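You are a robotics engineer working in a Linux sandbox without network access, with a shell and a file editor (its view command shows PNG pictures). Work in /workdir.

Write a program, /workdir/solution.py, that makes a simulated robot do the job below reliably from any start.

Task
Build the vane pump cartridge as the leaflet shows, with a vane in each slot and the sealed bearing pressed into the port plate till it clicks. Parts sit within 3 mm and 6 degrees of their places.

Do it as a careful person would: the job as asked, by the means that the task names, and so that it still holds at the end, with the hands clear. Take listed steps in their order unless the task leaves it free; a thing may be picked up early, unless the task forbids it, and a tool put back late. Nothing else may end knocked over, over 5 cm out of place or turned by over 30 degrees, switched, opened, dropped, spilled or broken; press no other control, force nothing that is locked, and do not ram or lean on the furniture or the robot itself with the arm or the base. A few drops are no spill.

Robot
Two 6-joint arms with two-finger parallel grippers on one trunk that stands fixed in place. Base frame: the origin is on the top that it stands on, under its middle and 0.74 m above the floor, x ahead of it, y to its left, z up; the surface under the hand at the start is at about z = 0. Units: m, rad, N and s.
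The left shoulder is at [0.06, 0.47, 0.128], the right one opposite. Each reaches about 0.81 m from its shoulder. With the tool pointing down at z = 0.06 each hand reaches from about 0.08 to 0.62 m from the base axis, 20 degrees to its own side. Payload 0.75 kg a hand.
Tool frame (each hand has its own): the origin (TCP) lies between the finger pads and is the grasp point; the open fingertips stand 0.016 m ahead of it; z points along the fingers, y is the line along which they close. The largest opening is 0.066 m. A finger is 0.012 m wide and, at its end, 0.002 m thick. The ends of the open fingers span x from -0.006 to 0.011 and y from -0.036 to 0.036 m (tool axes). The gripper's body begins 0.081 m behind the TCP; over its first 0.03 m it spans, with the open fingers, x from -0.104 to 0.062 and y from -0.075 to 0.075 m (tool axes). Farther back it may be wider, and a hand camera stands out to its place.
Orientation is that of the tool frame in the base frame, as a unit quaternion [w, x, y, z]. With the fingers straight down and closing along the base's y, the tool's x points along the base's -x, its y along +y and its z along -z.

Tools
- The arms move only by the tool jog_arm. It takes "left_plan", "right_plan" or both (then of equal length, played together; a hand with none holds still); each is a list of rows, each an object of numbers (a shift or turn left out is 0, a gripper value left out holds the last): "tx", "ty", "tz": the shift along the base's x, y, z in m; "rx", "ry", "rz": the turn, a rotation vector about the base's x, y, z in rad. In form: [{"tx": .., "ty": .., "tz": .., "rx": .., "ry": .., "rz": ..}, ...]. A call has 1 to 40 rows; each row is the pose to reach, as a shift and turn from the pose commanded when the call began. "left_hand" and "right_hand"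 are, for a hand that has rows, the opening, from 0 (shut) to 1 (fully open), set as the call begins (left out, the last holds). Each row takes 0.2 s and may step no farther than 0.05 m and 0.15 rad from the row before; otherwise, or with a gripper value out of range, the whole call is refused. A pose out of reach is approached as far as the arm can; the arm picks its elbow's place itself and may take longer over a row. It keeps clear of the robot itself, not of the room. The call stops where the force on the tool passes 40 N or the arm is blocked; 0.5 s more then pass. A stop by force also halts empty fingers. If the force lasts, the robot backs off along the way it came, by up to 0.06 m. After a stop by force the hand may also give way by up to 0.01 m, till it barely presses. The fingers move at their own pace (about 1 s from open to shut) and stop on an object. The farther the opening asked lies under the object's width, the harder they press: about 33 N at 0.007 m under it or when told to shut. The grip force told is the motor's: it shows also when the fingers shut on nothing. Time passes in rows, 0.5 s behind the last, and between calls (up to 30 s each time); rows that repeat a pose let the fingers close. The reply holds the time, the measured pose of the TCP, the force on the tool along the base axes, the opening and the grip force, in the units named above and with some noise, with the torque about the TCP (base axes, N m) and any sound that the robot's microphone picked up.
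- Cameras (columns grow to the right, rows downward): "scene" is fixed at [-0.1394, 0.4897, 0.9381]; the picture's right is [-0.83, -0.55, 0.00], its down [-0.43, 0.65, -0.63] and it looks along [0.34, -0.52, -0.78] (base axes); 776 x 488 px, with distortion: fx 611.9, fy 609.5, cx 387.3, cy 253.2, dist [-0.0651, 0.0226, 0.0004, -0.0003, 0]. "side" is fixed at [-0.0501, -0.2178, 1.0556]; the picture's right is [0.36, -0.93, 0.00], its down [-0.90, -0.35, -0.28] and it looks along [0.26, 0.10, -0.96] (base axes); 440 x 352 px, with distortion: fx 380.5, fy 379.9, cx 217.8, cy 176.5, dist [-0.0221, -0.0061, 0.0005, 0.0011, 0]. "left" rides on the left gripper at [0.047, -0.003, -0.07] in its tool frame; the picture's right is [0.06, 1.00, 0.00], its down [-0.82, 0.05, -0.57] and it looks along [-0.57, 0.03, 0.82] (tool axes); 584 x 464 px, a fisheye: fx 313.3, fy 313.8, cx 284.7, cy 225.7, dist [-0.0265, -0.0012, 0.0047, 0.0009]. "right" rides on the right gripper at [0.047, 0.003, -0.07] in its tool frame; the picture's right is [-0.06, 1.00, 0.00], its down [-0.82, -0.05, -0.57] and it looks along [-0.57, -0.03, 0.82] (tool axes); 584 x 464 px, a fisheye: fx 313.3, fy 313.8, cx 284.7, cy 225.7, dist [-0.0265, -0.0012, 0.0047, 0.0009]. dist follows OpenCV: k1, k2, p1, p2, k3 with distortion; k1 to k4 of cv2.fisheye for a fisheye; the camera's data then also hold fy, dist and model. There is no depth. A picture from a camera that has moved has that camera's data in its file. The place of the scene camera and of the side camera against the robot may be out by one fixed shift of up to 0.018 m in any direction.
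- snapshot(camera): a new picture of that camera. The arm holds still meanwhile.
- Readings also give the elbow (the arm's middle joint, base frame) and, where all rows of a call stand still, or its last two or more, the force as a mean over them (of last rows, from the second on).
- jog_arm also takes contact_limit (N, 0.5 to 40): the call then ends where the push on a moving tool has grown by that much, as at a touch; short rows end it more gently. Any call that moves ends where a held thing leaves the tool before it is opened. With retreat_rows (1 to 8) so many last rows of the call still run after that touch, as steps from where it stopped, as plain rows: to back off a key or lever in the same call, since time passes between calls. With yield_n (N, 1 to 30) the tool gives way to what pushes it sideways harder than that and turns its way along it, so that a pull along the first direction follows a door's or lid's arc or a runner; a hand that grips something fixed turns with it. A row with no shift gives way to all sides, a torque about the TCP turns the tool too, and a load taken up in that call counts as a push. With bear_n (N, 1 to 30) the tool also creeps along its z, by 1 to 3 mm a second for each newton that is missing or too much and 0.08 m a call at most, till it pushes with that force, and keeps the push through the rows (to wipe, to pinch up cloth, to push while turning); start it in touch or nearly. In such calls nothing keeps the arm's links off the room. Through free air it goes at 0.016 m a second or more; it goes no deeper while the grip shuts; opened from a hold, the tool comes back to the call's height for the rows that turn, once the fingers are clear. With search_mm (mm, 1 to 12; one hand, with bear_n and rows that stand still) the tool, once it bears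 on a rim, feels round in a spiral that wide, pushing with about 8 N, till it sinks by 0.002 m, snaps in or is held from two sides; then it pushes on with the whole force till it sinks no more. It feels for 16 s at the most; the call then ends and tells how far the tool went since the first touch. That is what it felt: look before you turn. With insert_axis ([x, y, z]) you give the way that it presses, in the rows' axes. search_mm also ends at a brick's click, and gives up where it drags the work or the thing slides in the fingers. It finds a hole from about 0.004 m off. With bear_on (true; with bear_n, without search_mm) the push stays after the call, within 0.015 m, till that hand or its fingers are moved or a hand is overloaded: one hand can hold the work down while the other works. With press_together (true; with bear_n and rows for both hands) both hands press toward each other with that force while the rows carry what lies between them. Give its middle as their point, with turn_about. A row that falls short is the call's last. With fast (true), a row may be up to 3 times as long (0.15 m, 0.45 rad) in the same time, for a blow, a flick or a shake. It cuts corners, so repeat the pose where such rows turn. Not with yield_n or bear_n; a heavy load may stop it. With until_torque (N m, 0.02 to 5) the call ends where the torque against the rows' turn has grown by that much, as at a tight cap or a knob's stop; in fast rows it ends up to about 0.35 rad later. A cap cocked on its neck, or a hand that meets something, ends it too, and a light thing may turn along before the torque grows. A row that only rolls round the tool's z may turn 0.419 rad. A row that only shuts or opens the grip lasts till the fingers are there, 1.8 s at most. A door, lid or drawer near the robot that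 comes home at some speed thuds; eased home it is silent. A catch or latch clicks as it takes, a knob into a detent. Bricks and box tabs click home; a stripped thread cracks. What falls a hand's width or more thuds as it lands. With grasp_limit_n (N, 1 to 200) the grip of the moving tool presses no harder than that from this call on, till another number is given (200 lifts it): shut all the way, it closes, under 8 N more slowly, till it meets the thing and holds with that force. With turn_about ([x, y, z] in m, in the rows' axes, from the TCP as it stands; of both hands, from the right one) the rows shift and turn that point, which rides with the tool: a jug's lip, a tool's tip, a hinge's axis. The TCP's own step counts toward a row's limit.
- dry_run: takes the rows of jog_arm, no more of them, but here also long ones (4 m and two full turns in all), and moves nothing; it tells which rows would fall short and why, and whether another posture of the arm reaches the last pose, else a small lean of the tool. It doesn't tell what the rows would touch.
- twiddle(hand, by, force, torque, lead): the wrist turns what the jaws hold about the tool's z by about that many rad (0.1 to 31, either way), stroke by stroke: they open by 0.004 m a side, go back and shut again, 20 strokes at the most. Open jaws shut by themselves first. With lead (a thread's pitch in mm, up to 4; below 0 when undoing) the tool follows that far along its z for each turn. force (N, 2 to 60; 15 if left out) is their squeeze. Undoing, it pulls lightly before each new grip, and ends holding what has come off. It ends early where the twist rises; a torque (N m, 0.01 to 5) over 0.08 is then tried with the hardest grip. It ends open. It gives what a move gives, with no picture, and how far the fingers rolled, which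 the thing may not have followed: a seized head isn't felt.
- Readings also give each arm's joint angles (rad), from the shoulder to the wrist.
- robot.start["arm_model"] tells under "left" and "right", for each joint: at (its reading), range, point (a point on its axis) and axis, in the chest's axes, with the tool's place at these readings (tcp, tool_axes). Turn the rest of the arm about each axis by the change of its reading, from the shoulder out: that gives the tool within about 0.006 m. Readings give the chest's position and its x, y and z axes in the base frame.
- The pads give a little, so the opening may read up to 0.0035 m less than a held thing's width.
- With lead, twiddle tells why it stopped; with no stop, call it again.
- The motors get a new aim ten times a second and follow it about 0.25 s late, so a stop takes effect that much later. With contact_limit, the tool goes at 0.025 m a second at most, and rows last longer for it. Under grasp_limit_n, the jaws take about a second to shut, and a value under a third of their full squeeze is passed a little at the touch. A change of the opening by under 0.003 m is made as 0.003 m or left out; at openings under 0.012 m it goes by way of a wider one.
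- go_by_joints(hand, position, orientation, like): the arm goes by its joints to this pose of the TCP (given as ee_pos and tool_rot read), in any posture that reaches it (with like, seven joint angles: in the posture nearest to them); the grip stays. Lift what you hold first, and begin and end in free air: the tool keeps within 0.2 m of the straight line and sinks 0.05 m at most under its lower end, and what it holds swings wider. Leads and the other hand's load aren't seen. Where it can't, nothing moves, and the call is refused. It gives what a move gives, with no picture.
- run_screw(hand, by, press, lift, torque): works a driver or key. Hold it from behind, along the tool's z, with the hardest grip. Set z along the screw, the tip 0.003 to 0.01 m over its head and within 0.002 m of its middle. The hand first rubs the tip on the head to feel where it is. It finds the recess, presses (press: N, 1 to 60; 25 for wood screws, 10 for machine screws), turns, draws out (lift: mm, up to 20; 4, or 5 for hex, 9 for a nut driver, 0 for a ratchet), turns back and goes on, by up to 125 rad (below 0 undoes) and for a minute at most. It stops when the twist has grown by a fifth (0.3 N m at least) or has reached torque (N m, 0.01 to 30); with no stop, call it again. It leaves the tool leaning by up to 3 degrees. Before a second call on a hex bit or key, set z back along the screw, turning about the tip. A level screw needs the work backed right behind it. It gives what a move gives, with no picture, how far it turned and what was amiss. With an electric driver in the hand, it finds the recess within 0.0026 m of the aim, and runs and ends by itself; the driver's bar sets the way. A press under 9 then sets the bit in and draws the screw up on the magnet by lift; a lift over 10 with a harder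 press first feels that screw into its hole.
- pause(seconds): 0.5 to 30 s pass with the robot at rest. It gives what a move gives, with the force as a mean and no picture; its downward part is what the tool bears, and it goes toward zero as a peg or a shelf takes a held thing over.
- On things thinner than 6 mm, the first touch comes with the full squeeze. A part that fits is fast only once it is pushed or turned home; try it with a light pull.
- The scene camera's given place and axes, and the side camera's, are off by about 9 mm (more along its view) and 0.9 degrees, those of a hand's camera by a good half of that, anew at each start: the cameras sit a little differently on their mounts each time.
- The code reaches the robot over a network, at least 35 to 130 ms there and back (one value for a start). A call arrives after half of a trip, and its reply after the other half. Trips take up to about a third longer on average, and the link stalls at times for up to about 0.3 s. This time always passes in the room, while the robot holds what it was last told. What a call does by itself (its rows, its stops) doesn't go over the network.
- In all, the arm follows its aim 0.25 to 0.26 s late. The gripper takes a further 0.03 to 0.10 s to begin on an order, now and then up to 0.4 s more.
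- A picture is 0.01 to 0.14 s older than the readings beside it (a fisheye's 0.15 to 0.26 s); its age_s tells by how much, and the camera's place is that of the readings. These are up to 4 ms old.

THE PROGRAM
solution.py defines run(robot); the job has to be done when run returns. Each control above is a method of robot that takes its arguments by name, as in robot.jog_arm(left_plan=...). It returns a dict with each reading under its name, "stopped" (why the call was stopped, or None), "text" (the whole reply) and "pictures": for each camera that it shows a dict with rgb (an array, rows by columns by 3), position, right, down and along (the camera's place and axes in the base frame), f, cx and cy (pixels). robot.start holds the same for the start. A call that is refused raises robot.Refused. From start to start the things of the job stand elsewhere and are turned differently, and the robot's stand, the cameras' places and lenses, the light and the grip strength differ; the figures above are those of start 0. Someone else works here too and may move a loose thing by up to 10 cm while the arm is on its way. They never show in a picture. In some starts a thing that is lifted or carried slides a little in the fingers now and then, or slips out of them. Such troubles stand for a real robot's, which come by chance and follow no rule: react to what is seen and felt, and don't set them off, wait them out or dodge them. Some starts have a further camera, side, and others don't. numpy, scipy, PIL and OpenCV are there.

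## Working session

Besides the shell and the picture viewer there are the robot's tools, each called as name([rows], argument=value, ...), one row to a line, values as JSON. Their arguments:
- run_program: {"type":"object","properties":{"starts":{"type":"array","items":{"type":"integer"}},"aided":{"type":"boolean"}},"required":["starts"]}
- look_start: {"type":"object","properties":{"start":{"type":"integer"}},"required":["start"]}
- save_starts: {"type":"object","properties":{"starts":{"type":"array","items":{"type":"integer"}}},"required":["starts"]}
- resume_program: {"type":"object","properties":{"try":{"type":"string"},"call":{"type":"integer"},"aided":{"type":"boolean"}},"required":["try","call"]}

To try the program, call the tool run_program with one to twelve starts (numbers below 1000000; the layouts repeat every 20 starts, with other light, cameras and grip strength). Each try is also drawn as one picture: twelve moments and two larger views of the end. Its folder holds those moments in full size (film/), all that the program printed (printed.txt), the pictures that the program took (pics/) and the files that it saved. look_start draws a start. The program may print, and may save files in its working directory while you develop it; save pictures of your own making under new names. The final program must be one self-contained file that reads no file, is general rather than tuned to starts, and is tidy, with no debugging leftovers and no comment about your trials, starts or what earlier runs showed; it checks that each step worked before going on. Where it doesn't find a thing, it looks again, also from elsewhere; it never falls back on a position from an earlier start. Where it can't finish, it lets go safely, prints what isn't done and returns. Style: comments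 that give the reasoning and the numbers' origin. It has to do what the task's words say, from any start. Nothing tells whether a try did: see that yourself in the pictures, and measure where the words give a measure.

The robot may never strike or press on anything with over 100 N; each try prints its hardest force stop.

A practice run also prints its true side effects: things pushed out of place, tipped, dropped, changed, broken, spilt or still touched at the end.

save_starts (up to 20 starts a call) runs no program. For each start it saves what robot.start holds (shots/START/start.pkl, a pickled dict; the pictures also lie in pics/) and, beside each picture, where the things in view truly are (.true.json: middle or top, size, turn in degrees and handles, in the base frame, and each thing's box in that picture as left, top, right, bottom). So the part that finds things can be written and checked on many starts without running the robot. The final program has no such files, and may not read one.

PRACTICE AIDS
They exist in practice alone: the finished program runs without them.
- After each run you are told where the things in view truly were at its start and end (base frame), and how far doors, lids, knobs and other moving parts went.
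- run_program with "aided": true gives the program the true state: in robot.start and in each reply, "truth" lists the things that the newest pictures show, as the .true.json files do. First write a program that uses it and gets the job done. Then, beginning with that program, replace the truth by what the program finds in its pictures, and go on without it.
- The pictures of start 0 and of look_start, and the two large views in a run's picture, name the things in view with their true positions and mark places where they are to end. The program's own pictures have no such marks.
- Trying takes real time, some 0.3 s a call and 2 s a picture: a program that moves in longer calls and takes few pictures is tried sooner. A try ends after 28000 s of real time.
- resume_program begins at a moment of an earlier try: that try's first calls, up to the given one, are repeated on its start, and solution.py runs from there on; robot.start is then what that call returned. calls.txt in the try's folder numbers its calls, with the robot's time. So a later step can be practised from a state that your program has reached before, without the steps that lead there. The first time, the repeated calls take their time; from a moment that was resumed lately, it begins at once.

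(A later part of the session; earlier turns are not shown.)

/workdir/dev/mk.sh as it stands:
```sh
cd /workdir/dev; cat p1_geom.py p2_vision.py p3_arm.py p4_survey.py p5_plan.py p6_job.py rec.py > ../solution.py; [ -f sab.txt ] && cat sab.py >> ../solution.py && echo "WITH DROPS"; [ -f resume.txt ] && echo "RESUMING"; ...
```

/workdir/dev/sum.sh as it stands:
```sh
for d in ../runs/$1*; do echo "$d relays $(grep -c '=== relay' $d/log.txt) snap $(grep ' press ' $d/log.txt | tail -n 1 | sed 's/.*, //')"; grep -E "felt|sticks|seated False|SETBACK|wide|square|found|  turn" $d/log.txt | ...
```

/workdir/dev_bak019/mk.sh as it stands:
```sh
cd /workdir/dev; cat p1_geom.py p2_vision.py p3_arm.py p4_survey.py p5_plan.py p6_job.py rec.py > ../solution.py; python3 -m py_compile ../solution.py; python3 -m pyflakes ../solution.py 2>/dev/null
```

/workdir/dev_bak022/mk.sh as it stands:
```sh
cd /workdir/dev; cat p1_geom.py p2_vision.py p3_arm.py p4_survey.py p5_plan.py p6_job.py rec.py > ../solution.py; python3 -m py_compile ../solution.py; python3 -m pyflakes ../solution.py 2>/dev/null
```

```bash
cd /workdir/dev; ls /workdir/runs/042_start41/state_425.pkl; echo /workdir/runs/042_start41/state_425.pkl > resume.txt; sh mk.sh
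```

```text
/workdir/runs/042_start41/state_425.pkl
RESUMING
```

resume_program(try="042_start41", call=425)

```text
start 41: the program ran to its end; ended at 1373 s after 168 calls; force stops 0; side effects: none; picture: runs/043_start41/film.png
truly, at the start (base frame, m): cam ring middle [0.343, 0.204, 0.012], turned -156.0 degrees; slotted rotor middle [0.184, 0.051, 0.036], turned -18.0 degrees; carbon vane middle [0.271, -0.125, 0.016], turned -11.0 degrees; carbon vane middle [0.265, -0.156, 0.016], turned -11.0 degrees; carbon vane middle [0.259, -0.188, 0.016], turned -11.0 degrees; carbon vane middle [0.252, -0.219, 0.016], turned -11.0 degrees; carbon vane middle [0.246, -0.25, 0.016], turned -11.0 degrees; carbon vane middle [0.239, -0.282, 0.016], turned -11.0 degrees; port plate middle [0.376, -0.09, 0.01], turned 80.0 degrees; sealed bearing middle [0.424, -0.331, 0.005], turned 16.0 degrees; vane rack middle [0.255, -0.203, 0.006], turned -101.0 degrees; leaflet middle [0.627, 0.144, 0.133], turned -88.0 degrees; rotor block middle [0.32, 0.335, 0.008], turned -90.0 degrees
truly, at the end (base frame, m): cam ring middle [0.285, 0.05, 0.058], turned 90.0 degrees; slotted rotor middle [0.285, 0.05, 0.068], turned 149.0 degrees; carbon vane middle [0.268, 0.06, 0.058], turned -31.0 degrees; port plate middle [0.285, 0.05, 0.08], turned 90.0 degrees; sealed bearing middle [0.285, 0.05, 0.09], turned -162.0 degrees; rotor block middle [0.32, 0.335, 0.008], turned -90.0 degrees; vane rack middle [0.254, -0.211, 0.006], turned -101.0 degrees
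Done: all parts are seen in their seats, and the bearing has clicked home.
```

```bash
cd /workdir/dev; rm -f resume.txt; sh mk.sh; sh sum.sh 043; grep '===' ../runs/043_start41/log.txt | cut -c1-140
```

```text
../runs/043_start41 relays 1 snap 29.3]
[13]   wide 0.44 0.58
[52] === found vane [ 7.   2.4 24. ] merit 1.67 [277.52 201.1   -0.14   0.37   0.02  89.77]
[73]  felt [-2.25 -1.47 12.46 -1.57  0.85  0.21]
[82]    sticks r 20.7
[85]    sticks r 19.9
[116]  felt [-0.72  0.32  0.8  -0.11  0.62 -0.09]
[0] === relay vane [12.   7.   4.8] left lean -10 cost 14.0 [0.28 0.2 ]
[23] === direct vane [12.   7.   4.8] left lean 38 cost 8.8 [0.28 0.2 ]
[52] === found vane [ 7.   2.4 24. ] merit 1.67 [277.52 201.1   -0.14   0.37   0.02  89.77]
[52] === direct vane [ 7.   2.4 24. ] left lean -5 cost 2.8 [0.3  0.06]
[85] === direct port plate [41.98 42.   19.  ] right lean 20 cost 1.8 [0.28 0.05]
[121] === direct bearing [13.95 14.   10.  ] right lean 20 cost 2.9 [0.29 0.05]
```

View /workdir/runs/043_start41/film.png

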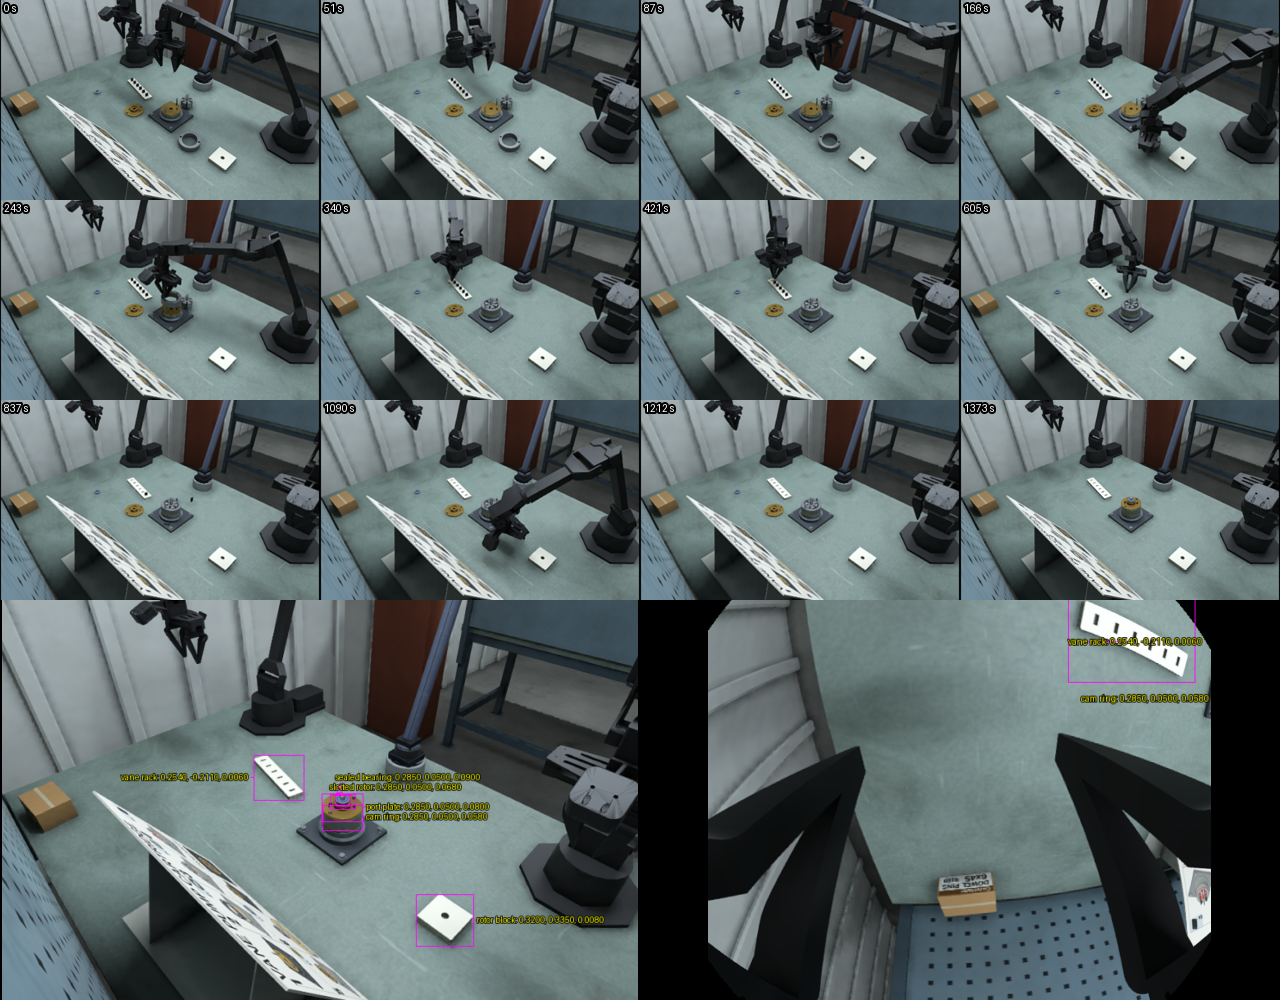

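run_program(starts=[100,101,102,103,104,105])

```text
start 100: the program ran to its end; ended at 948 s after 399 calls; force stops 0; side effects: none; picture: runs/044_start100/film.png
truly, at the start (base frame, m): cam ring middle [0.161, 0.188, 0.012], turned 87.0 degrees; slotted rotor middle [0.391, 0.188, 0.036], turned 44.0 degrees; carbon vane middle [0.204, -0.12, 0.016], turned -30.0 degrees; carbon vane middle [0.188, -0.148, 0.016], turned -30.0 degrees; carbon vane middle [0.172, -0.175, 0.016], turned -30.0 degrees; carbon vane middle [0.156, -0.203, 0.016], turned -30.0 degrees; carbon vane middle [0.14, -0.231, 0.016], turned -30.0 degrees; carbon vane middle [0.124, -0.258, 0.016], turned -30.0 degrees; port plate middle [0.358, -0.176, 0.01], turned 64.0 degrees; sealed bearing middle [0.343, -0.375, 0.005], turned -66.0 degrees; leaflet middle [0.565, -0.081, 0.133], turned -92.0 degrees; vane rack middle [0.164, -0.189, 0.006], turned -120.0 degrees; rotor block middle [0.27, 0.285, 0.008], turned -90.0 degrees
truly, at the end (base frame, m): cam ring middle [0.235, 0.0, 0.058], turned 90.0 degrees; slotted rotor middle [0.235, 0.0, 0.068], turned -30.0 degrees; carbon vane middle [0.235, 0.02, 0.058], turned -90.0 degrees; carbon vane middle [0.252, 0.01, 0.058], turned -150.0 degrees; carbon vane middle [0.216, 0.011, 0.058], turned -30.0 degrees; carbon vane middle [0.235, -0.02, 0.058], turned 90.0 degrees; port plate middle [0.235, 0.0, 0.08], turned -90.0 degrees; sealed bearing middle [0.235, 0.0, 0.09], turned -65.0 degrees; rotor block middle [0.27, 0.285, 0.008], turned -90.0 degrees; vane rack middle [0.161, -0.197, 0.006], turned -121.0 degrees
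Setback: stopped in row 5 (left hand): the held thing left the tool; the commanded pose is now the measured one
Done: all parts are seen in their seats, and the bearing has clicked home.

start 101: the program ran to its end; ended at 1097 s after 494 calls; force stops 0; side effects: none; picture: runs/044_start101/film.png
truly, at the start (base frame, m): cam ring middle [0.343, 0.204, 0.012], turned -156.0 degrees; slotted rotor middle [0.184, 0.051, 0.036], turned -18.0 degrees; carbon vane middle [0.271, -0.125, 0.016], turned -11.0 degrees; carbon vane middle [0.265, -0.156, 0.016], turned -11.0 degrees; carbon vane middle [0.259, -0.188, 0.016], turned -11.0 degrees; carbon vane middle [0.252, -0.219, 0.016], turned -11.0 degrees; carbon vane middle [0.246, -0.25, 0.016], turned -11.0 degrees; carbon vane middle [0.239, -0.282, 0.016], turned -11.0 degrees; port plate middle [0.376, -0.09, 0.01], turned 80.0 degrees; sealed bearing middle [0.424, -0.331, 0.005], turned 16.0 degrees; vane rack middle [0.255, -0.203, 0.006], turned -101.0 degrees; rotor block middle [0.32, 0.335, 0.008], turned -90.0 degrees; leaflet middle [0.627, 0.144, 0.133], turned -88.0 degrees
truly, at the end (base frame, m): cam ring middle [0.285, 0.05, 0.058], turned -90.0 degrees; slotted rotor middle [0.285, 0.05, 0.068], turned -29.0 degrees; port plate middle [0.285, 0.05, 0.08], turned 90.0 degrees; sealed bearing middle [0.285, 0.05, 0.09], turned -165.0 degrees; rotor block middle [0.32, 0.335, 0.008], turned -90.0 degrees; vane rack middle [0.253, -0.209, 0.006], turned -101.0 degrees
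Done: all parts are seen in their seats, and the bearing has clicked home.

start 102: the program ran to its end; ended at 53 s after 100 calls; force stops 0; side effects: none; picture: runs/044_start102/film.png
truly, at the start (base frame, m): cam ring middle [0.446, 0.18, 0.012], turned 104.0 degrees; slotted rotor middle [0.348, 0.325, 0.033], turned 54.0 degrees; carbon vane middle [0.242, -0.094, 0.016], turned 8.0 degrees; carbon vane middle [0.246, -0.126, 0.016], turned 8.0 degrees; carbon vane middle [0.25, -0.158, 0.016], turned 8.0 degrees; carbon vane middle [0.255, -0.189, 0.016], turned 8.0 degrees; carbon vane middle [0.259, -0.221, 0.016], turned 8.0 degrees; carbon vane middle [0.263, -0.253, 0.016], turned 8.0 degrees; port plate middle [0.262, 0.212, 0.01], turned 97.0 degrees; sealed bearing middle [0.141, 0.066, 0.005], turned -15.0 degrees; vane rack middle [0.253, -0.173, 0.006], turned -82.0 degrees; rotor block middle [0.271, 0.324, 0.008], turned -93.0 degrees; leaflet middle [0.627, 0.139, 0.133], turned -92.0 degrees
truly, at the end (base frame, m): cam ring middle [0.446, 0.18, 0.012], turned 104.0 degrees; slotted rotor middle [0.348, 0.325, 0.033], turned 54.0 degrees; carbon vane middle [0.242, -0.094, 0.016], turned 8.0 degrees; carbon vane middle [0.246, -0.126, 0.016], turned 8.0 degrees; carbon vane middle [0.25, -0.158, 0.016], turned 8.0 degrees; carbon vane middle [0.255, -0.189, 0.016], turned 8.0 degrees; carbon vane middle [0.259, -0.221, 0.016], turned 8.0 degrees; carbon vane middle [0.263, -0.253, 0.016], turned 8.0 degrees; port plate middle [0.262, 0.212, 0.01], turned 97.0 degrees; sealed bearing middle [0.141, 0.066, 0.005], turned -15.0 degrees; leaflet middle [0.627, 0.139, 0.133], turned -92.0 degrees; rotor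 block middle [0.271, 0.324, 0.008], turned -93.0 degrees; vane rack middle [0.253, -0.173, 0.006], turned -82.0 degrees
Setback: the right camera does not show its fingers
Setback: the right camera does not show its fingers
Setback: the right camera does not show its fingers
Setback: the right camera does not show its fingers
Setback: the right camera does not show its fingers
Setback: the right camera does not show its fingers
Setback: the right camera does not show its fingers
Setback: the right camera does not show its fingers
Setback: the right camera does not show its fingers
Setback: the right camera does not show its fingers
Setback: the right camera does not show its fingers
Setback: the right camera does not show its fingers
Setback: the right camera does not show its fingers
Setback: the right camera does not show its fingers
Setback: the right camera does not show its fingers
Setback: the right camera does not show its fingers
Setback: the right camera does not show its fingers
Setback: the right camera does not show its fingers
Setback: the right camera does not show its fingers
Setback: the right camera does not show its fingers
Not done, as too many setbacks.  Not fitted: {'cam ring': 1, 'rotor': 1, 'vane': 6, 'port plate': 1, 'bearing': 1}.  The bearing is not pressed home.

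start 103: the program ran to its end; ended at 732 s after 341 calls; force stops 0; side effects: none; picture: runs/044_start103/film.png
truly, at the start (base frame, m): cam ring middle [0.381, 0.166, 0.012], turned 141.0 degrees; slotted rotor middle [0.091, 0.033, 0.036], turned -7.0 degrees; carbon vane middle [0.195, -0.137, 0.016], turned 24.0 degrees; carbon vane middle [0.208, -0.167, 0.016], turned 24.0 degrees; carbon vane middle [0.221, -0.196, 0.016], turned 24.0 degrees; carbon vane middle [0.234, -0.225, 0.016], turned 24.0 degrees; carbon vane middle [0.247, -0.254, 0.016], turned 24.0 degrees; carbon vane middle [0.26, -0.284, 0.016], turned 24.0 degrees; port plate middle [0.399, -0.033, 0.01], turned -155.0 degrees; sealed bearing middle [0.107, -0.203, 0.005], turned 42.0 degrees; vane rack middle [0.227, -0.211, 0.006], turned -66.0 degrees; leaflet middle [0.587, 0.106, 0.133], turned -92.0 degrees; rotor block middle [0.27, 0.285, 0.008], turned -90.0 degrees; dowel pins carton middle [0.68, -0.52, 0.025], turned -85.0 degrees
truly, at the end (base frame, m): cam ring middle [0.235, 0.0, 0.058], turned 90.0 degrees; slotted rotor middle [0.235, 0.0, 0.068], turned 150.0 degrees; carbon vane middle [0.235, 0.02, 0.058], turned -90.0 degrees; carbon vane middle [0.252, 0.01, 0.058], turned -149.0 degrees; carbon vane middle [0.218, 0.01, 0.058], turned -30.0 degrees; carbon vane middle [0.217, -0.01, 0.058], turned 30.0 degrees; carbon vane middle [0.252, -0.01, 0.058], turned -30.0 degrees; carbon vane middle [0.235, -0.021, 0.058], turned -90.0 degrees; port plate middle [0.235, 0.0, 0.08], turned 90.0 degrees; sealed bearing middle [0.235, 0.0, 0.09], turned 40.0 degrees; rotor block middle [0.27, 0.285, 0.008], turned -90.0 degrees; vane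 rack middle [0.225, -0.214, 0.006], turned -66.0 degrees
Done: all parts are seen in their seats, and the bearing has clicked home.

start 104: the program ran to its end; ended at 954 s after 430 calls; force stops 0; side effects: none; picture: runs/044_start104/film.png
truly, at the start (base frame, m): cam ring middle [0.4, 0.196, 0.012], turned -69.0 degrees; slotted rotor middle [0.176, 0.246, 0.036], turned 110.0 degrees; carbon vane middle [0.297, -0.124, 0.016], turned -12.0 degrees; carbon vane middle [0.29, -0.155, 0.016], turned -12.0 degrees; carbon vane middle [0.283, -0.187, 0.016], turned -12.0 degrees; carbon vane middle [0.276, -0.218, 0.016], turned -12.0 degrees; carbon vane middle [0.27, -0.249, 0.016], turned -12.0 degrees; carbon vane middle [0.263, -0.281, 0.016], turned -12.0 degrees; port plate middle [0.396, -0.104, 0.01], turned 53.0 degrees; sealed bearing middle [0.398, 0.054, 0.005], turned 66.0 degrees; vane rack middle [0.28, -0.202, 0.006], turned -102.0 degrees; leaflet middle [0.589, -0.055, 0.133], turned -89.0 degrees; rotor block middle [0.32, 0.335, 0.008], turned -90.0 degrees
truly, at the end (base frame, m): cam ring middle [0.285, 0.05, 0.058], turned -90.0 degrees; slotted rotor middle [0.285, 0.05, 0.068], turned 89.0 degrees; port plate middle [0.285, 0.05, 0.08], turned 90.0 degrees; sealed bearing middle [0.285, 0.05, 0.09], turned -11.0 degrees; rotor block middle [0.32, 0.335, 0.008], turned -90.0 degrees; vane rack middle [0.274, -0.204, 0.006], turned -103.0 degrees
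Done: all parts are seen in their seats, and the bearing has clicked home.

start 105: the program ran to its end; ended at 770 s after 364 calls; force stops 0; side effects: none; picture: runs/044_start105/film.png
truly, at the start (base frame, m): cam ring middle [0.376, -0.079, 0.012], turned -102.0 degrees; slotted rotor middle [0.382, 0.189, 0.036], turned 91.0 degrees; carbon vane middle [0.155, -0.253, 0.016], turned 35.0 degrees; carbon vane middle [0.174, -0.28, 0.016], turned 35.0 degrees; carbon vane middle [0.192, -0.306, 0.016], turned 35.0 degrees; carbon vane middle [0.21, -0.332, 0.016], turned 35.0 degrees; carbon vane middle [0.228, -0.358, 0.016], turned 35.0 degrees; carbon vane middle [0.246, -0.385, 0.016], turned 35.0 degrees; port plate middle [0.012, -0.143, 0.01], turned -44.0 degrees; sealed bearing middle [0.427, -0.205, 0.005], turned -154.0 degrees; vane rack middle [0.201, -0.319, 0.006], turned -55.0 degrees; vane sets carton middle [0.68, 0.41, 0.025], turned -94.0 degrees; leaflet middle [0.616, -0.17, 0.133], turned -92.0 degrees; rotor block middle [0.27, 0.185, 0.008], turned -90.0 degrees
truly, at the end (base frame, m): cam ring middle [0.235, -0.1, 0.058], turned 90.0 degrees; slotted rotor middle [0.235, -0.1, 0.068], turned 31.0 degrees; carbon vane middle [0.218, -0.11, 0.058], turned 31.0 degrees; carbon vane middle [0.218, -0.09, 0.058], turned 151.0 degrees; carbon vane middle [0.252, -0.109, 0.058], turned 151.0 degrees; carbon vane middle [0.235, -0.119, 0.058], turned 91.0 degrees; carbon vane middle [0.235, -0.08, 0.058], turned -90.0 degrees; carbon vane middle [0.252, -0.09, 0.058], turned -149.0 degrees; port plate middle [0.235, -0.1, 0.08], turned 90.0 degrees; sealed bearing middle [0.235, -0.1, 0.09], turned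 -149.0 degrees; vane rack middle [0.202, -0.321, 0.006], turned -55.0 degrees; rotor block middle [0.27, 0.185, 0.008], turned -90.0 degrees
Done: all parts are seen in their seats, and the bearing has clicked home.
```

```bash
cd /workdir/dev; sh sum.sh 044 | head -60; ls ../runs/044_start102/ ../runs/044_start102/pics | head -40; grep -n "def find_mount" -A45 p3_arm.py
```

```text
../runs/044_start100 relays 0 snap 32.3]
[67]  felt [-0.39  0.33  2.52  0.23 -0.27  0.51]
[84] === SETBACK stopped in row 5 (left hand): the held thing left the tool; the commanded pose is now the mea
[93] === found rotor [26.8  26.98 38.  ] merit 1.13 [385.48 189.16  -2.2   -0.03   0.38  44.35]
[304]    sticks r 20.5
[307]    sticks r 20.299999999999997
[307] === square 2.6 0
[316]  turned 11.4 [ 0.83  0.11  1.73  0.16  0.01 -0.26] [3.7, 6.1, 5.8]
../runs/044_start101 relays 4 snap 30.3]
[51] === found bearing [13.95 14.   10.  ] merit 1.42 [ 422.25 -331.14   -2.86   -1.38    0.91    0.01]
[371]    sticks r 19.3
[374]    sticks r None
[374] === square -1.1 2
[383]  turned 11.299999999999999 [-0.64  0.06 -0.08 -0.19 -0.09  0.1 ] [-4.0, 7.0, -1.4]
[391]    sticks r 19.599999999999998
[394]    sticks r 21.0
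[394] === square -14.0 0
[403]  turned 11.299999999999999 [ 0.46  0.26  0.42 -0.12 -0.14  0.35] [-3.1, 8.3, 0.4]
[441]  felt [-0.28 -0.28 -0.37 -0.3   1.03 -0.37]
../runs/044_start102 relays 0 snap 
[5] === SETBACK the right camera does not show its fingers
[10] === SETBACK the right camera does not show its fingers
[15] === SETBACK the right camera does not show its fingers
[20] === SETBACK the right camera does not show its fingers
[25] === SETBACK the right camera does not show its fingers
[30] === SETBACK the right camera does not show its fingers
[35] === SETBACK the right camera does not show its fingers
[40] === SETBACK the right camera does not show its fingers
[45] === SETBACK the right camera does not show its fingers
[50] === SETBACK the right camera does not show its fingers
[55] === SETBACK the right camera does not show its fingers
[60] === SETBACK the right camera does not show its fingers
[65] === SETBACK the right camera does not show its fingers
[70] === SETBACK the right camera does not show its fingers
[75] === SETBACK the right camera does not show its fingers
[80] === SETBACK the right camera does not show its fingers
[85] === SETBACK the right camera does not show its fingers
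[90] === SETBACK the right camera does not show its fingers
[95] === SETBACK the right camera does not show its fingers
[100] === SETBACK the right camera does not show its fingers
../runs/044_start103 relays 0 snap 23.6]
[267]    sticks r 21.9
[270]    sticks r 20.7
../runs/044_start104 relays 4 snap 24.7]
[341]  felt [-0.79 -0.85 11.25 -2.36 -0.19  0.65]
[350]    sticks r 21.9
[353]    sticks r 20.9
../runs/044_start105 relays 0 snap 24.4]
[274]    sticks r 19.2
[277]    sticks r 19.7
[277] === square -5.6 0
[286]  turned 11.4 [ 0.01 -0.4   1.38 -0.07  0.1   0.19] [-0.2, -2.3, -0.3]
../runs/044_start102/:
calls.txt
film
film.png
log.txt
pics
poses.pkl
printed.txt
rec.pkl
shown.pkl
solution.py

../runs/044_start102/pics:
000_left.json
000_left.png
000_right.json
000_right.png
000_scene.json
000_scene.png
000_side.json
000_side.png
003_right.json
003_right.png
004_right.json
004_right.png
005_right.json
005_right.png
009_right.json
009_right.png
010_right.json
010_right.png
011_right.json
011_right.png
014_right.json
014_right.png
015_right.json
015_right.png
016_right.json
016_right.png
020_right.json
346:    def find_mount(self):
347-        """Measures where the camera sits from the open fingers' outlines.  The given place is
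348-        off by up to about 12 mm, the given direction by half a degree."""
349-        view = View(self.robot.snapshot(camera=self.side)["pictures"][self.side])
350-        view.T = self.mount
351-        fingers = finger_model(self.opening)
352-        guesses = [pose(None, d * MM * self.mount[:3, 2]) for d in range(-16, 17, 4)]
353-        found = fit_best(view, fingers, guesses, (6, 6, 6, 0.3, 0.3, 0.3), 45)
354-        if found.score > 0.6:
355-            self.mount = inverse(found.T) @ self.mount
356-        return found.score > 0.6
357-
358-
359-# A finger's corners (mm; x, y from its inner face at the tip, z): at the tip, at the foot of
360-# the knuckle, and at its root.
361-FINGER = [(-2.4, 0, 16), (7.7, 0, 16), (7.7, 2.2, 16), (-2.4, 2.2, 16),
362-          (-14, 3, -17), (14.3, 3, -17), (14.3, 16.7, -17), (-14, 16.7, -17),
363-          (22, 3, -30), (24, 29, -26), (-34, 8, -70), (15, 4, -70), (15, 30, -70), (-34, 30, -70)]
364-
```

```bash
cd /workdir/dev; cat p2_vision.py
```

```text
# --------------------------------------------------------------------------------------
# Edge models.  Sizes are in mm, as measured from close pictures of the parts from many
# sides.  A part's frame has its origin in the middle of its underside, z up.
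# --------------------------------------------------------------------------------------

def arc(radius, z, n, at=(0, 0), span=(0, 360), radius_y=None):
    """n points and their tangents along a level circle or ellipse."""
    ry = radius if radius_y is None else radius_y
    a = (span[0] + (span[1] - span[0]) * (np.arange(n) + 0.5) / n) * DEG
    tangent = np.c_[-radius * np.sin(a), ry * np.cos(a), np.zeros(n)]
    return np.c_[at[0] + radius * np.cos(a), at[1] + ry * np.sin(a), np.full(n, z),
                 tangent / np.linalg.norm(tangent, axis=1)[:, None]]


def line(a, b, n):
    a, b = np.array(a, float), np.array(b, float)
    t = (np.arange(n)[:, None] + 0.5) / n
    return np.c_[a + t * (b - a), np.tile((b - a) / norm(b - a), (n, 1))]


def rectangle(a, b, z, na, nb, corner=0.0):
    return np.vstack([line((corner - a, s * b, z), (a - corner, s * b, z), na) for s in (1, -1)]
                     + [line((s * a, corner - b, z), (s * a, b - corner, z), nb) for s in (1, -1)])


def moved(edges, T):
    return np.c_[apply(T, edges[:, :3] * MM) / MM, edges[:, 3:] @ T[:3, :3].T]


def repeated(edges, times):
    """The edges, repeated evenly round the z axis."""
    return np.vstack([moved(edges, spin(2 * np.pi * k / times)) for k in range(times)])


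def ports(z):
    """The two kidney-shaped oil ports that both brass plates have."""
    ends = [line((22.3 * np.cos(a), 22.3 * np.sin(a), z), (28.9 * np.cos(a), 28.9 * np.sin(a), z), 3)
            for a in (-65.8 * DEG, -34.1 * DEG)]
    return repeated(np.vstack([arc(r, z, 6, span=(-65.8, -34.1)) for r in (22.3, 28.9)] + ends), 2)


def bore(angle):
    """The radius of the cam ring's oval bore, at that angle from the line of its holes."""
    return 1 / np.hypot(np.cos(angle) / 29.05, np.sin(angle) / 32.8)


def in_cylinder(P, radius, z0, z1, x=0.0):
    return ((P[..., 0] - x) ** 2 + P[..., 1] ** 2 < radius ** 2) & (P[..., 2] > z0) & (P[..., 2] < z1)


def in_box(P, a, b, z0, z1):
    return (abs(P[..., 0]) < a) & (abs(P[..., 1]) < b) & (P[..., 2] > z0) & (P[..., 2] < z1)


class Model:
    """What can be seen of a thing.

    top: level edges seen from anywhere above, for searching.  more: further edges.
    posts: upright cylinders (radius, z0, z1, x, points), whose outline depends on the view.
    solid: tells which points are inside; a little undersize, so that no edge hides itself.
    period: the turn about z after which the thing looks the same (0: any).
    disc: whether it is round, seen from above.  rests: other ways in which it can lie.
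    ledges: the heights of its faces on which a fallen part may come to lie.
    """

    def __init__(self, name, top, more=(), posts=(), solid=None, period=0.0, disc=False, rests=(), ledges=()):
        self.name, self.ledges = name, ledges
        self.top = np.vstack(top)
        self.edges = np.vstack([self.top, *more])
        self.posts, self.solid, self.period = posts, solid, period
        self.disc, self.rests = disc, [np.eye(4), *rests]
        self.low, self.high = self.edges[:, :3].min(0), self.edges[:, :3].max(0)
        self.middle = (self.low + self.high) / 2 * MM
        # Points all over the thing (m), to keep the hand away from.
        self.cloud = np.vstack([self.edges] + [arc(r, z, 10, at=(x, 0)) for r, z0, z1, x, _ in posts
                                               for z in np.linspace(z0, z1 + 2, 9)])[:, :3] * MM

    def covers(self, P):
        """Whether points (mm) lie over or under the thing."""
        if self.disc:
            return np.hypot(P[..., 0], P[..., 1]) < self.high[0]
        return ((P[..., :2] > self.low[:2]) & (P[..., :2] < self.high[:2])).all(-1)

    def outline(self, eye):
        parts = [self.edges]
        for radius, z0, z1, x, n in self.posts:
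            towards = np.arctan2(eye[1], eye[0] - x)
            aside = np.arccos(radius / max(np.hypot(eye[1], eye[0] - x), radius))
            for a in (towards - aside, towards + aside):
                foot = (x + radius * np.cos(a), radius * np.sin(a))
                parts.append(line((*foot, z0), (*foot, z1), n))
        return np.vstack(parts)


class Vane(Model):
    """A vane, with those lengths along x, y and z.  It is black, so only its outline shows: that
    of a block with edges chamfered by 1 mm."""

    def __init__(self, *size):
        half = np.array(size) / 2
        self.corners = np.array([signs * (half - 1 + face) + [0, 0, half[2]]
                                 for signs in product((1, -1), repeat=3) for face in np.eye(3)])
        self.hull = ConvexHull(self.corners)
        super().__init__("vane", [rectangle(*half[:2], z, 5, 3) for z in (0, half[2], size[2])], period=np.pi,
                         solid=lambda P: in_box(P, *(half[:2] - 0.7), 0.7, size[2] - 0.7))

    def outline(self, eye):
        front = self.hull.equations @ [*eye, 1] > 0
        rim = [self.corners[np.delete(self.hull.simplices[facet], k)]
               for facet, k in zip(*np.nonzero(front[:, None] & ~front[self.hull.neighbors]))]
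        return np.vstack([line(a, b, max(int(norm(b - a)), 5)) for a, b in rim if norm(b - a) > 2])


class Toppled(Model):
    """A round part that lies on its rim, its top towards +x.  standing: those of its edges that
    look the same however far it has rolled; lying: their pose."""

    def __init__(self, standing, lying, rests):
        self.standing, self.lying = standing, lying
        edges = self.outline(1000 * UP)
        upper = edges[:, 2] > lying[2, 3] / MM - 1
        super().__init__(standing.name, [edges[upper]], [edges[~upper]], period=2 * np.pi, rests=rests,
                         solid=lambda P: standing.solid(apply(inverse(lying), P * MM) / MM))

    def outline(self, eye):
        return moved(self.standing.outline(apply(inverse(self.lying), eye * MM) / MM), self.lying)


class Group:
    """Things that stand on one another, as one model in the frame of the first."""

    def __init__(self, things):
        self.members = [(t.model, inverse(things[0].T) @ t.T) for t in things]
        self.middle = things[0].model.middle

    def outline(self, eye):
        return np.vstack([moved(model.outline(apply(inverse(T), eye * MM) / MM), T) for model, T in self.members])

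    def solid(self, P):
        return np.any([model.solid(apply(inverse(T), P * MM) / MM) for model, T in self.members], 0)


DECK = 46.0          # the face of the fixture's brass plate, over the bench
PIN_X, PIN_TOP = 35.5, 83.0
RING_H = 24.0
STUB, ROTOR_FACE, SHAFT_TOP = 14.0, 38.0, 72.0
PLATE_H, BOSS_TOP, SEAT_FLOOR = 6.0, 19.0, 14.0
BEARING_H = 10.0
VANE_W, VANE_T, VANE_H = 14.0, 4.8, 24.0
VANE_R = 20.2        # a seated vane's middle, from the rotor's axis
RACK_FLOOR, RACK_PITCH = 4.0, 32.0


def fixture_solid(P):
    return (in_cylinder(P, 41.6, 0, DECK - 0.6) | in_cylinder(P, 43.6, 0, 35) | in_cylinder(P, 50.1, 0, 21.5)
            | in_box(P, 69.5, 69.5, 0, 9.7) | in_cylinder(abs(P), 2.7, 0, PIN_TOP - 2, PIN_X)
            | in_cylinder(abs(P) - [58.7, 58.7, 0], 6, 0, 17))


def ring_solid(P):
    return in_cylinder(P, 41.5, 0.3, RING_H - 0.4) & ((P[..., 0] / 29.4) ** 2 + (P[..., 1] / 33.2) ** 2 > 1)


def rotor_solid(P):
    return in_cylinder(P, 26.3, STUB + 0.3, ROTOR_FACE - 0.3) | in_cylinder(P, 5.6, 0.5, SHAFT_TOP - 1)


def plate_solid(P):
    return (in_cylinder(P, 41.6, 0.3, PLATE_H - 0.3)
            | in_cylinder(P, 17.3, 1, BOSS_TOP - 0.4) & ~in_cylinder(P, 15.4, SEAT_FLOOR - 0.4, BOSS_TOP + 1))


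FIXTURE = Model(
    "fixture",
    top=[arc(42, DECK - 0.3, 110), arc(6.4, DECK - 1, 16), ports(DECK), rectangle(69.9, 69.9, 10.05, 36, 36, 3),
         repeated(arc(8.45, 10.45, 12, at=(58.75, 58.75)), 4)],
    more=[arc(50.6, 21.9, 70), arc(42, 38.15, 60), rectangle(70, 70, -0.5, 30, 30, 3)],
    posts=[(3, DECK + 1, PIN_TOP - 3, s * PIN_X, 14) for s in (1, -1)],
    solid=fixture_solid, period=np.pi, ledges=(10, DECK, PIN_TOP))
RING = Model(
    "cam ring",
    top=[arc(42, RING_H, 110), arc(29.05, RING_H, 90, radius_y=32.8), repeated(arc(3.55, RING_H, 14, at=(PIN_X, 0)), 2)],
    posts=[(42, 2, RING_H - 2, 0, 8)], solid=ring_solid, period=np.pi, disc=True, ledges=(RING_H,))
ROTOR = Model(
    "rotor",
    top=[repeated(np.vstack([arc(27, ROTOR_FACE, 10, span=(8, 52)), line((12.5, -2, ROTOR_FACE), (12.5, 2, ROTOR_FACE), 2)]
                            + [line((13.5, y, ROTOR_FACE), (25.8, y, ROTOR_FACE), 7) for y in (3.05, -3.05)]), 6)],
    more=[repeated(np.vstack([arc(27, STUB + 1, 6, span=(8, 52))]
                             + [line((26.8, y, STUB + 2), (26.8, y, ROTOR_FACE - 1), 6) for y in (2.65, -2.65)]), 6)],
    posts=[(27, STUB + 2, ROTOR_FACE - 1, 0, 8), (5.9, ROTOR_FACE + 1, SHAFT_TOP - 2, 0, 18)],
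    solid=rotor_solid, period=np.pi / 3, disc=True,
    rests=[shift(z=2.8 * MM) @ pitch(33 * DEG)])           # tipped off its stub, onto its rim
PLATE = Model(
    "port plate",
    top=[arc(42, PLATE_H, 110), repeated(arc(3.35, PLATE_H, 14, at=(PIN_X - 0.3, 0)), 2), ports(PLATE_H),
         arc(18, BOSS_TOP - 0.7, 44), arc(15.2, BOSS_TOP, 30), arc(6.6, SEAT_FLOOR - 0.3, 16)],
    more=[arc(42, 0.7, 70)], solid=plate_solid, period=np.pi, disc=True, ledges=(PLATE_H,))
BEARING = Model(
    "bearing",
    top=[arc(14, BEARING_H - 1, 36), arc(11.9, BEARING_H, 44), arc(8.5, BEARING_H, 36), arc(6.15, BEARING_H, 24)],
    more=[arc(14, 0.3, 30)], posts=[(14, 1, BEARING_H - 1, 0, 5)],
    solid=lambda P: in_cylinder(P, 13.6, 0.3, BEARING_H - 1.1) | in_cylinder(P, 12, 0.3, BEARING_H - 0.3), disc=True)
RACK = Model(
    "vane rack",
    top=[rectangle(99.7, 19.9, 12, 80, 16)], more=[rectangle(99.7, 19.9, 0, 40, 8)],
    solid=lambda P: in_box(P, 99.3, 19.5, 0.3, 11.7), period=np.pi, ledges=(12,))
BLOCK = Model(
    "rotor block",
    top=[rectangle(35, 35, 16, 24, 24), arc(6.5, 16, 16)], more=[rectangle(35, 35, 0, 16, 16)],
    solid=lambda P: in_box(P, 34.6, 34.6, 0.3, 15.7), period=np.pi / 2, ledges=(16,))
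VANE = Vane(VANE_W, VANE_T, VANE_H)
FLAT_VANE, EDGEWISE_VANE = Vane(VANE_H, VANE_W, VANE_T), Vane(VANE_H, VANE_T, VANE_W)
TOPPLED_ROTOR = Toppled(
    Model("rotor", [arc(26.8, STUB + 0.3, 70), arc(26.8, ROTOR_FACE - 0.3, 70), arc(5.6, 0.3, 14), arc(5.6, SHAFT_TOP - 0.3, 14)],
          posts=[*ROTOR.posts, (5.9, 1, STUB - 1, 0, 6)], solid=rotor_solid),
    lying=shift(z=27 * MM) @ pitch(90 * DEG) @ shift(z=-(STUB + ROTOR_FACE) / 2 * MM),
    rests=[shift(z=6.3 * MM) @ pitch(32 * DEG)])           # further over, onto the end of its shaft
# For each way in which a part that has fallen over may lie: the part, and how it is turned to stand.
FALLEN = {model: (VANE, shift(z=VANE_H / 2 * MM) @ spin(yaw * DEG) @ pitch(-90 * DEG) @ shift(*-model.middle))
          for model, yaw in ((FLAT_VANE, 90), (EDGEWISE_VANE, 0))}
FALLEN[TOPPLED_ROTOR] = (ROTOR, inverse(TOPPLED_ROTOR.lying))
# The leaflet's frame is in the middle of its lower edge, x pointing to its back.
LEAFLET_SLOPE = np.array([186.0, 0, 265.0])
LEAFLET = Model("leaflet", [line(t * LEAFLET_SLOPE - [0, 210, 0], t * LEAFLET_SLOPE + [0, 210, 0], 30) for t in np.linspace(0, 1, 20)])
# The robot's own mast: its foot, its joint and its pole, which leans back.
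MAST = Model("mast", [arc(54, z, 30) for z in (10, 25, 40)] + [arc(42, z, 24) for z in (55, 70, 85, 100)]
             + [arc(25, z, 16, at=(0.2 * (100 - z), 0)) for z in range(115, 400, 15)], disc=True)
# And the foot of each arm, with the turret on it.
FOOT = Model("foot", [arc(108, 5, 60)] + [arc(70, z, 36) for z in range(20, 170, 15)], disc=True)


def finger_model(width):
    """The outlines of the two fingers in the tool's frame, at that opening (mm)."""
    edges = []
    for s in (1, -1):
        h = 1.023 * width / 2           # touching the deck shows the readings to be that much small
        edges += [line((-3.0, s * (h + 0.15), 14), (-24.9, s * (h + 6.26), -46.4), 40),
                  line((8.2, s * (h + 3.25), 14), (14.15, s * (h + 16.14), -15.7), 30),
                  line((-1, s * (h - 0.12), 16), (6, s * (h - 0.12), 16), 8)]
    return Model("fingers", edges)


# --------------------------------------------------------------------------------------
# Pictures, and fitting the models to them
# --------------------------------------------------------------------------------------

class View:
    """A picture with its lens and its colour gradients.

    T is the camera's pose in the base frame; free marks the pixels that no finger covers.
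    """

    def __init__(self, picture):
        self.rgb = picture["rgb"]
        self.h, self.w = self.rgb.shape[:2]
        self.f = np.array([picture["f"], picture.get("fy", picture["f"])])
        self.c = np.array([picture["cx"], picture["cy"]])
        self.k = np.r_[picture.get("dist", ()), np.zeros(5)]
        self.fisheye = picture.get("model") == "fisheye"
        self.T = rigid(pose(np.c_[picture["right"], picture["down"], picture["along"]], picture["position"]))
        self.free = np.ones((self.h, self.w), bool)
        # Steel and bench are about equally bright, so two colour differences join the brightness.
        r, g, b = np.moveaxis(self.rgb.astype(np.float32), 2, 0)
        self.channels = cv2.GaussianBlur(np.dstack([(r + g + b) / 3, 1.2 * (g - r), 0.8 * (b - (r + g) / 2)]), (0, 0), 0.8)

    def project(self, P):
        """Pixels of points given in the camera's frame."""
        k = self.k
        if self.fisheye:
            r = np.hypot(P[..., 0], P[..., 1]) + 1e-12
            t = np.arctan2(r, P[..., 2])
            bent = t * (1 + t ** 2 * (k[0] + t ** 2 * (k[1] + t ** 2 * (k[2] + t ** 2 * k[3]))))
            return P[..., :2] * (bent / r)[..., None] * self.f + self.c
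        xy = P[..., :2] / np.maximum(P[..., 2:], 1e-3)
        r2 = np.minimum((xy ** 2).sum(-1, keepdims=True), 2.0)
        return xy * (1 + r2 * (k[0] + r2 * k[1])) * self.f + self.c

    def ray(self, uv):
        """The direction of a pixel; the lens's few per cent of distortion do not matter here."""
        xy = (np.asarray(uv) - self.c) / self.f
        d = norm(xy) + 1e-12
        t = d if self.fisheye else np.arctan(d)
        return np.r_[xy / d * np.sin(t), np.cos(t)]

    def sees(self, uv):
        i = np.round(uv).astype(int)
        inside = (i[..., 0] > 4) & (i[..., 0] < self.w - 5) & (i[..., 1] > 4) & (i[..., 1] < self.h - 5)
        return inside & self.free[i[..., 1].clip(0, self.h - 1), i[..., 0].clip(0, self.w - 1)]

    def colours(self, T, points):
        """The colours at those of a thing's points (mm) that are in view."""
        uv = self.project(apply(inverse(self.T) @ T, np.asarray(points)[:, :3] * MM))
        i = np.round(uv[self.sees(uv)]).astype(int)
        return self.rgb[i[:, 1], i[:, 0]].astype(float)

    def brassiness(self, T, points):
        """The share of those points that show brass.  Its red is twice its blue, while the
        bench and all other things are about grey."""
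        colours = self.colours(T, points)
        return float((colours[:, 0] > 1.45 * colours[:, 2] + 3).sum()) / max(len(colours), 1)

    def blackness(self, brightness):
        """From 0 to 1.  A vane has 0.2 to 0.7 of the brightness of the bench, which fills most
        of a picture."""
        return np.clip(3 - brightness / (0.3 * np.median(self.channels[self.free, 0])), 0, 1)

    # These two take 9 MB a view, so they are kept only for the view in use.
    @lru_cache(maxsize=1)
    def gradients(self):
        return gradients(self.channels)

    @lru_cache(maxsize=1)
    def field(self):
        return cv2.GaussianBlur(edge_field(*self.gradients(), self.free), (0, 0), 1.5)

    def nearest_edges(self, uv, normal, reach):
        """Along each normal, the best edge within reach (px): its offset and a weight up to 1."""
        steps = np.arange(-reach - 1, reach + 1.01, 0.5)
        at = (uv[:, None] + steps[None, :, None] * normal[:, None]).astype(np.float32)
        gx, gy = (cv2.remap(g, at[..., 0], at[..., 1], cv2.INTER_CUBIC) for g in self.gradients())
        nx, ny = normal[:, 0, None, None], normal[:, 1, None, None]
        across = np.linalg.norm(gx * nx + gy * ny, axis=2)
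        strength = np.maximum(across - np.linalg.norm(gy * nx - gx * ny, axis=2), 0)
        strength[:, 1:-1] *= (across[:, 1:-1] >= across[:, :-2]) & (across[:, 1:-1] > across[:, 2:])
        strength[:, [0, -1]] = 0
        # Grain gives gradients of 1 to 2 grey levels a pixel, a part's edge 4 and more.
        j = (strength / (strength + 4) * np.exp(-(steps / reach) ** 2)).argmax(1).clip(1, len(steps) - 2)
        i = np.arange(len(uv))
        before, peak, after = across[i, j - 1], across[i, j], across[i, j + 1]
        between = np.clip(0.5 * (before - after) / np.minimum(before - 2 * peak + after, -1e-6), -1, 1)
        return steps[j] + 0.5 * between, strength[i, j] ** 2 / (strength[i, j] ** 2 + 9)


def gradients(image):
    return cv2.Scharr(image, cv2.CV_32F, 1, 0) / 32, cv2.Scharr(image, cv2.CV_32F, 0, 1) / 32


def edge_field(gx, gy, valid):
    """Cosine and sine of twice the edge's direction, fading out for faint edges."""
    xx, yy, xy = (gx * gx).sum(2), (gy * gy).sum(2), (gx * gy).sum(2)
    return np.dstack([xx - yy, 2 * xy]) * (valid / (xx + yy + 12)).astype(np.float32)[..., None]


def visible_edges(view, model, T, others=()):
    """The model's edge points (m) that the view shows, with their pixels and normals there.

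    others: (model, pose) of further things that may stand in the way.
    """
    seen = inverse(view.T) @ T
    eye = inverse(seen)[:3, 3] / MM
    edges = model.outline(eye)
    uv = view.project(apply(seen, edges[:, :3] * MM))
    keep = view.sees(uv)
    edges, uv = edges[keep], uv[keep]
    sight = eye - edges[:, :3]
    sight /= np.linalg.norm(sight, axis=1)[:, None]
    trail = edges[:, None, :3] + sight[:, None] * np.arange(1.5, 90, 2.0)[None, :, None]
    keep = np.ones(len(edges), bool)
    for other, where in [(model, T), *others]:
        if other.solid:
            keep &= ~other.solid(apply(inverse(where) @ T, trail * MM) / MM).any(1)
    edges, uv = edges[keep], uv[keep]
    along = view.project(apply(seen, (edges[:, :3] + 0.1 * edges[:, 3:]) * MM)) - uv
    along /= np.linalg.norm(along, axis=1)[:, None] + 1e-12
    return edges[:, :3] * MM, uv, np.c_[along[:, 1], -along[:, 0]]


class Fit:
    """A pose measured in a view.  score: the share of the visible edge points that lie on an
    edge of the picture; count: their number; information: the pose's inverse covariance."""

    def __init__(self, view, T, score=0.0, count=0, information=None):
        self.view, self.seen = view, inverse(view.T) @ T
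        self.score, self.count, self.information = score, count, information

    @property
    def T(self):
        return self.view.T @ self.seen


def fit(view, model, T, spread, others=(), reach=6, prior=None):
    """Moves the model from T till its edges lie on the picture's.

    spread: how far (3 shifts in mm, 3 turns in degrees; the model's axes) it may lie from
    prior, or else from T.  The search narrows from reach pixels to 1.5.
    """
    prior = T if prior is None else prior
    pull = np.diag(1 / (np.asarray(spread) * np.repeat([MM, DEG], 3)) ** 2)
    to_camera = inverse(view.T)
    for r in [r for r in (14, 10, 8, 6, 4, 3, 2) if r <= reach] + [1.5, 1.5]:
        P, uv, normal = visible_edges(view, model, T, others)
        if len(P) < 12:
            return Fit(view, T)
        offset, weight = view.nearest_edges(uv, normal, r)
        target = (uv * normal).sum(1) + offset
        for _ in range(3):
            nudged = np.array([apply(to_camera @ T @ N, P) for N in NUDGES])
            errors = (view.project(nudged) * normal).sum(2) - target
            error, slope = errors[0], (errors[1:] - errors[0]).T / 1e-5
            w = weight / (1 + (error / (0.35 * r)) ** 2)
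            # Neighbouring points err alike, so each counts as good to a pixel only, or worse
            # while the search is still wide.
            information = slope.T @ (slope * w[:, None]) / (r / 1.5)
            drift = untwist(inverse(prior) @ T)
            T = T @ twist(-np.linalg.solve(information + pull, slope.T @ (w * error) / (r / 1.5) + pull @ drift))
    return Fit(view, T, float((weight * (abs(error) < 1.2)).mean()), len(P), information)


NUDGES = [np.eye(4)] + [twist(1e-5 * e) for e in np.eye(6)]


def doubled(normal):
    """Normals in the form that edge_field has: cosine and sine of twice their angle."""
    return np.c_[normal[:, 0] ** 2 - normal[:, 1] ** 2, 2 * normal.prod(1)]


def further_turn(view, model, T):
    """How far, up to 20 degrees, a round part is turned from T about its axis.  Its rim fits at
    any turn, so only the edges that run across it count: those of its holes and slots."""
    radial = abs((model.top[:, :2] * model.top[:, 3:5]).sum(1)) > 0.3 * np.hypot(*model.top[:, :2].T)
    marks = Model(model.name, [model.top[radial]], solid=model.solid)

    def agreement(angle):
        _, uv, normal = visible_edges(view, marks, T @ spin(angle))
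        i = np.round(uv).astype(int)
        return (view.field()[i[:, 1], i[:, 0]] * doubled(normal)).sum()

    # One hole in its place gives 6 to 9, chance up to 2.
    return max(np.arange(-20, 21) * DEG, key=lambda angle: agreement(angle) - 10 * abs(angle))


def slide(view, model, T, reach, others=()):
    """Slides the model's outline over the picture by up to reach pixels, to where it fits best."""
    _, uv, normal = visible_edges(view, model, T, others)
    if len(uv) < 12:
        return Fit(view, T)
    low = np.floor(uv.min(0)).astype(int)
    cell = np.round(uv).astype(int) - low
    stencil = np.zeros((cell[:, 1].max() + 1, cell[:, 0].max() + 1, 2), np.float32)
    np.add.at(stencil, (cell[:, 1], cell[:, 0]), doubled(normal))
    field = cv2.copyMakeBorder(view.field(), reach, reach, reach, reach, cv2.BORDER_CONSTANT)
    window = field[low[1]:low[1] + stencil.shape[0] + 2 * reach, low[0]:low[0] + stencil.shape[1] + 2 * reach]
    _, best, _, at = cv2.minMaxLoc(cv2.matchTemplate(window, stencil, cv2.TM_CCORR))
    middle = uv.mean(0)
    swing = pose(rot(np.cross(view.ray(middle), view.ray(middle + at - reach))))
    moved = apply(view.T @ swing @ inverse(view.T) @ T, model.middle) - apply(T, model.middle)
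    return Fit(view, pose(None, moved) @ T, best / len(uv), len(uv))


def fit_best(view, model, guesses, spread, reach, others=(), keep=3):
    """Slides each guess into place, fits the most promising ones and returns the best fit."""
    slid = sorted(((slide(view, model, T, reach, others), T) for T in guesses), key=lambda s: -s[0].score)
    fits = [fit(view, model, s.T, spread, others, prior=T) for s, T in slid[:keep]]
    return max(fits, key=lambda f: f.score)


def turned(T, period, step):
    """T at turns about its z, step degrees apart, over one period."""
    return [T @ spin(a) for a in np.arange(0, max(period, 1e-6) - 1e-9, step * DEG)]


class Plan:
    """A picture redrawn as a plan of the bench at any height, to search for things on."""
    CELL = 1.5 * MM

    def __init__(self, view):
        # Farther off than the camera is high, things are too foreshortened to search for.
        eye = view.T[:3, 3]
        middle, half = eye[:2] + 0.5 * eye[2] * view.T[:2, 2], eye[2]
        self.x, self.y = np.meshgrid(*(np.arange(c - half, c + half, self.CELL, dtype=np.float32) for c in middle))
        self.view, self.levels = view, {}

    def level(self, z):
        if z not in self.levels:
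            view = self.view
            P = apply(inverse(view.T), np.dstack([self.x, self.y, np.full_like(self.x, z * MM)]))
            uv = view.project(P).astype(np.float32)
            valid = cv2.erode((view.sees(uv) & (P[..., 2] > 0)).astype(np.uint8), np.ones((3, 3), np.uint8))
            image = cv2.GaussianBlur(cv2.remap(view.channels, uv[..., 0], uv[..., 1], cv2.INTER_LINEAR), (0, 0), 0.6)
            self.levels[z] = cv2.GaussianBlur(edge_field(*gradients(image), valid), (0, 0), 0.9)
        return self.levels[z]

    def match(self, edges):
        """How well level edges (mm) fit when centred on each cell."""
        half = int(np.hypot(edges[:, 0], edges[:, 1]).max() * MM / self.CELL) + 2
        heights = np.round(edges[:, 2] / 6) * 6
        score = np.zeros(self.x.shape, np.float32)
        for height in np.unique(heights):
            some = edges[heights == height]
            cell = np.round(some[:, :2] * MM / self.CELL).astype(int) + half
            stencil = np.zeros((2 * half + 1, 2 * half + 1, 2), np.float32)
            np.add.at(stencil, (cell[:, 1], cell[:, 0]), np.c_[some[:, 4] ** 2 - some[:, 3] ** 2, -2 * some[:, 3] * some[:, 4]])
            field = cv2.copyMakeBorder(self.level(height), *[half] * 4, cv2.BORDER_CONSTANT)
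            score += cv2.matchTemplate(field, stencil, cv2.TM_CCORR)
        return score / len(edges)

    def under(self, model, T):
        """The cells that a thing covers."""
        return model.covers(apply(inverse(T), np.dstack([self.x, self.y, np.zeros_like(self.x)])) / MM)

    def search(self, model, rest, cells):
        """The two likeliest (score, pose) of the model lying as in pose rest on one of the cells."""
        edges = repeated(model.top, 17) if model.disc else model.top
        if model.disc:
            yaws = [0.0] if tilt_of(rest) < DEG else np.arange(0, 360, 30) * DEG
        else:
            yaws = np.arange(0, model.period, 6 / norm(model.high[:2]))     # its corners move by 6 mm a step
        best, best_yaw = np.full(cells.shape, -1.0), np.zeros(cells.shape)
        for yaw in yaws:
            score = self.match(moved(edges, spin(yaw) @ rest))
            better = cells & (score > best)
            best[better], best_yaw[better] = score[better], yaw
        found = []
        for _ in range(2):
            i, j = np.unravel_index(best.argmax(), best.shape)
            found.append((best[i, j], shift(self.x[i, j], self.y[i, j]) @ spin(best_yaw[i, j]) @ rest))
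            cv2.circle(best, (int(j), int(i)), 16, -1.0, -1)
        return found
```

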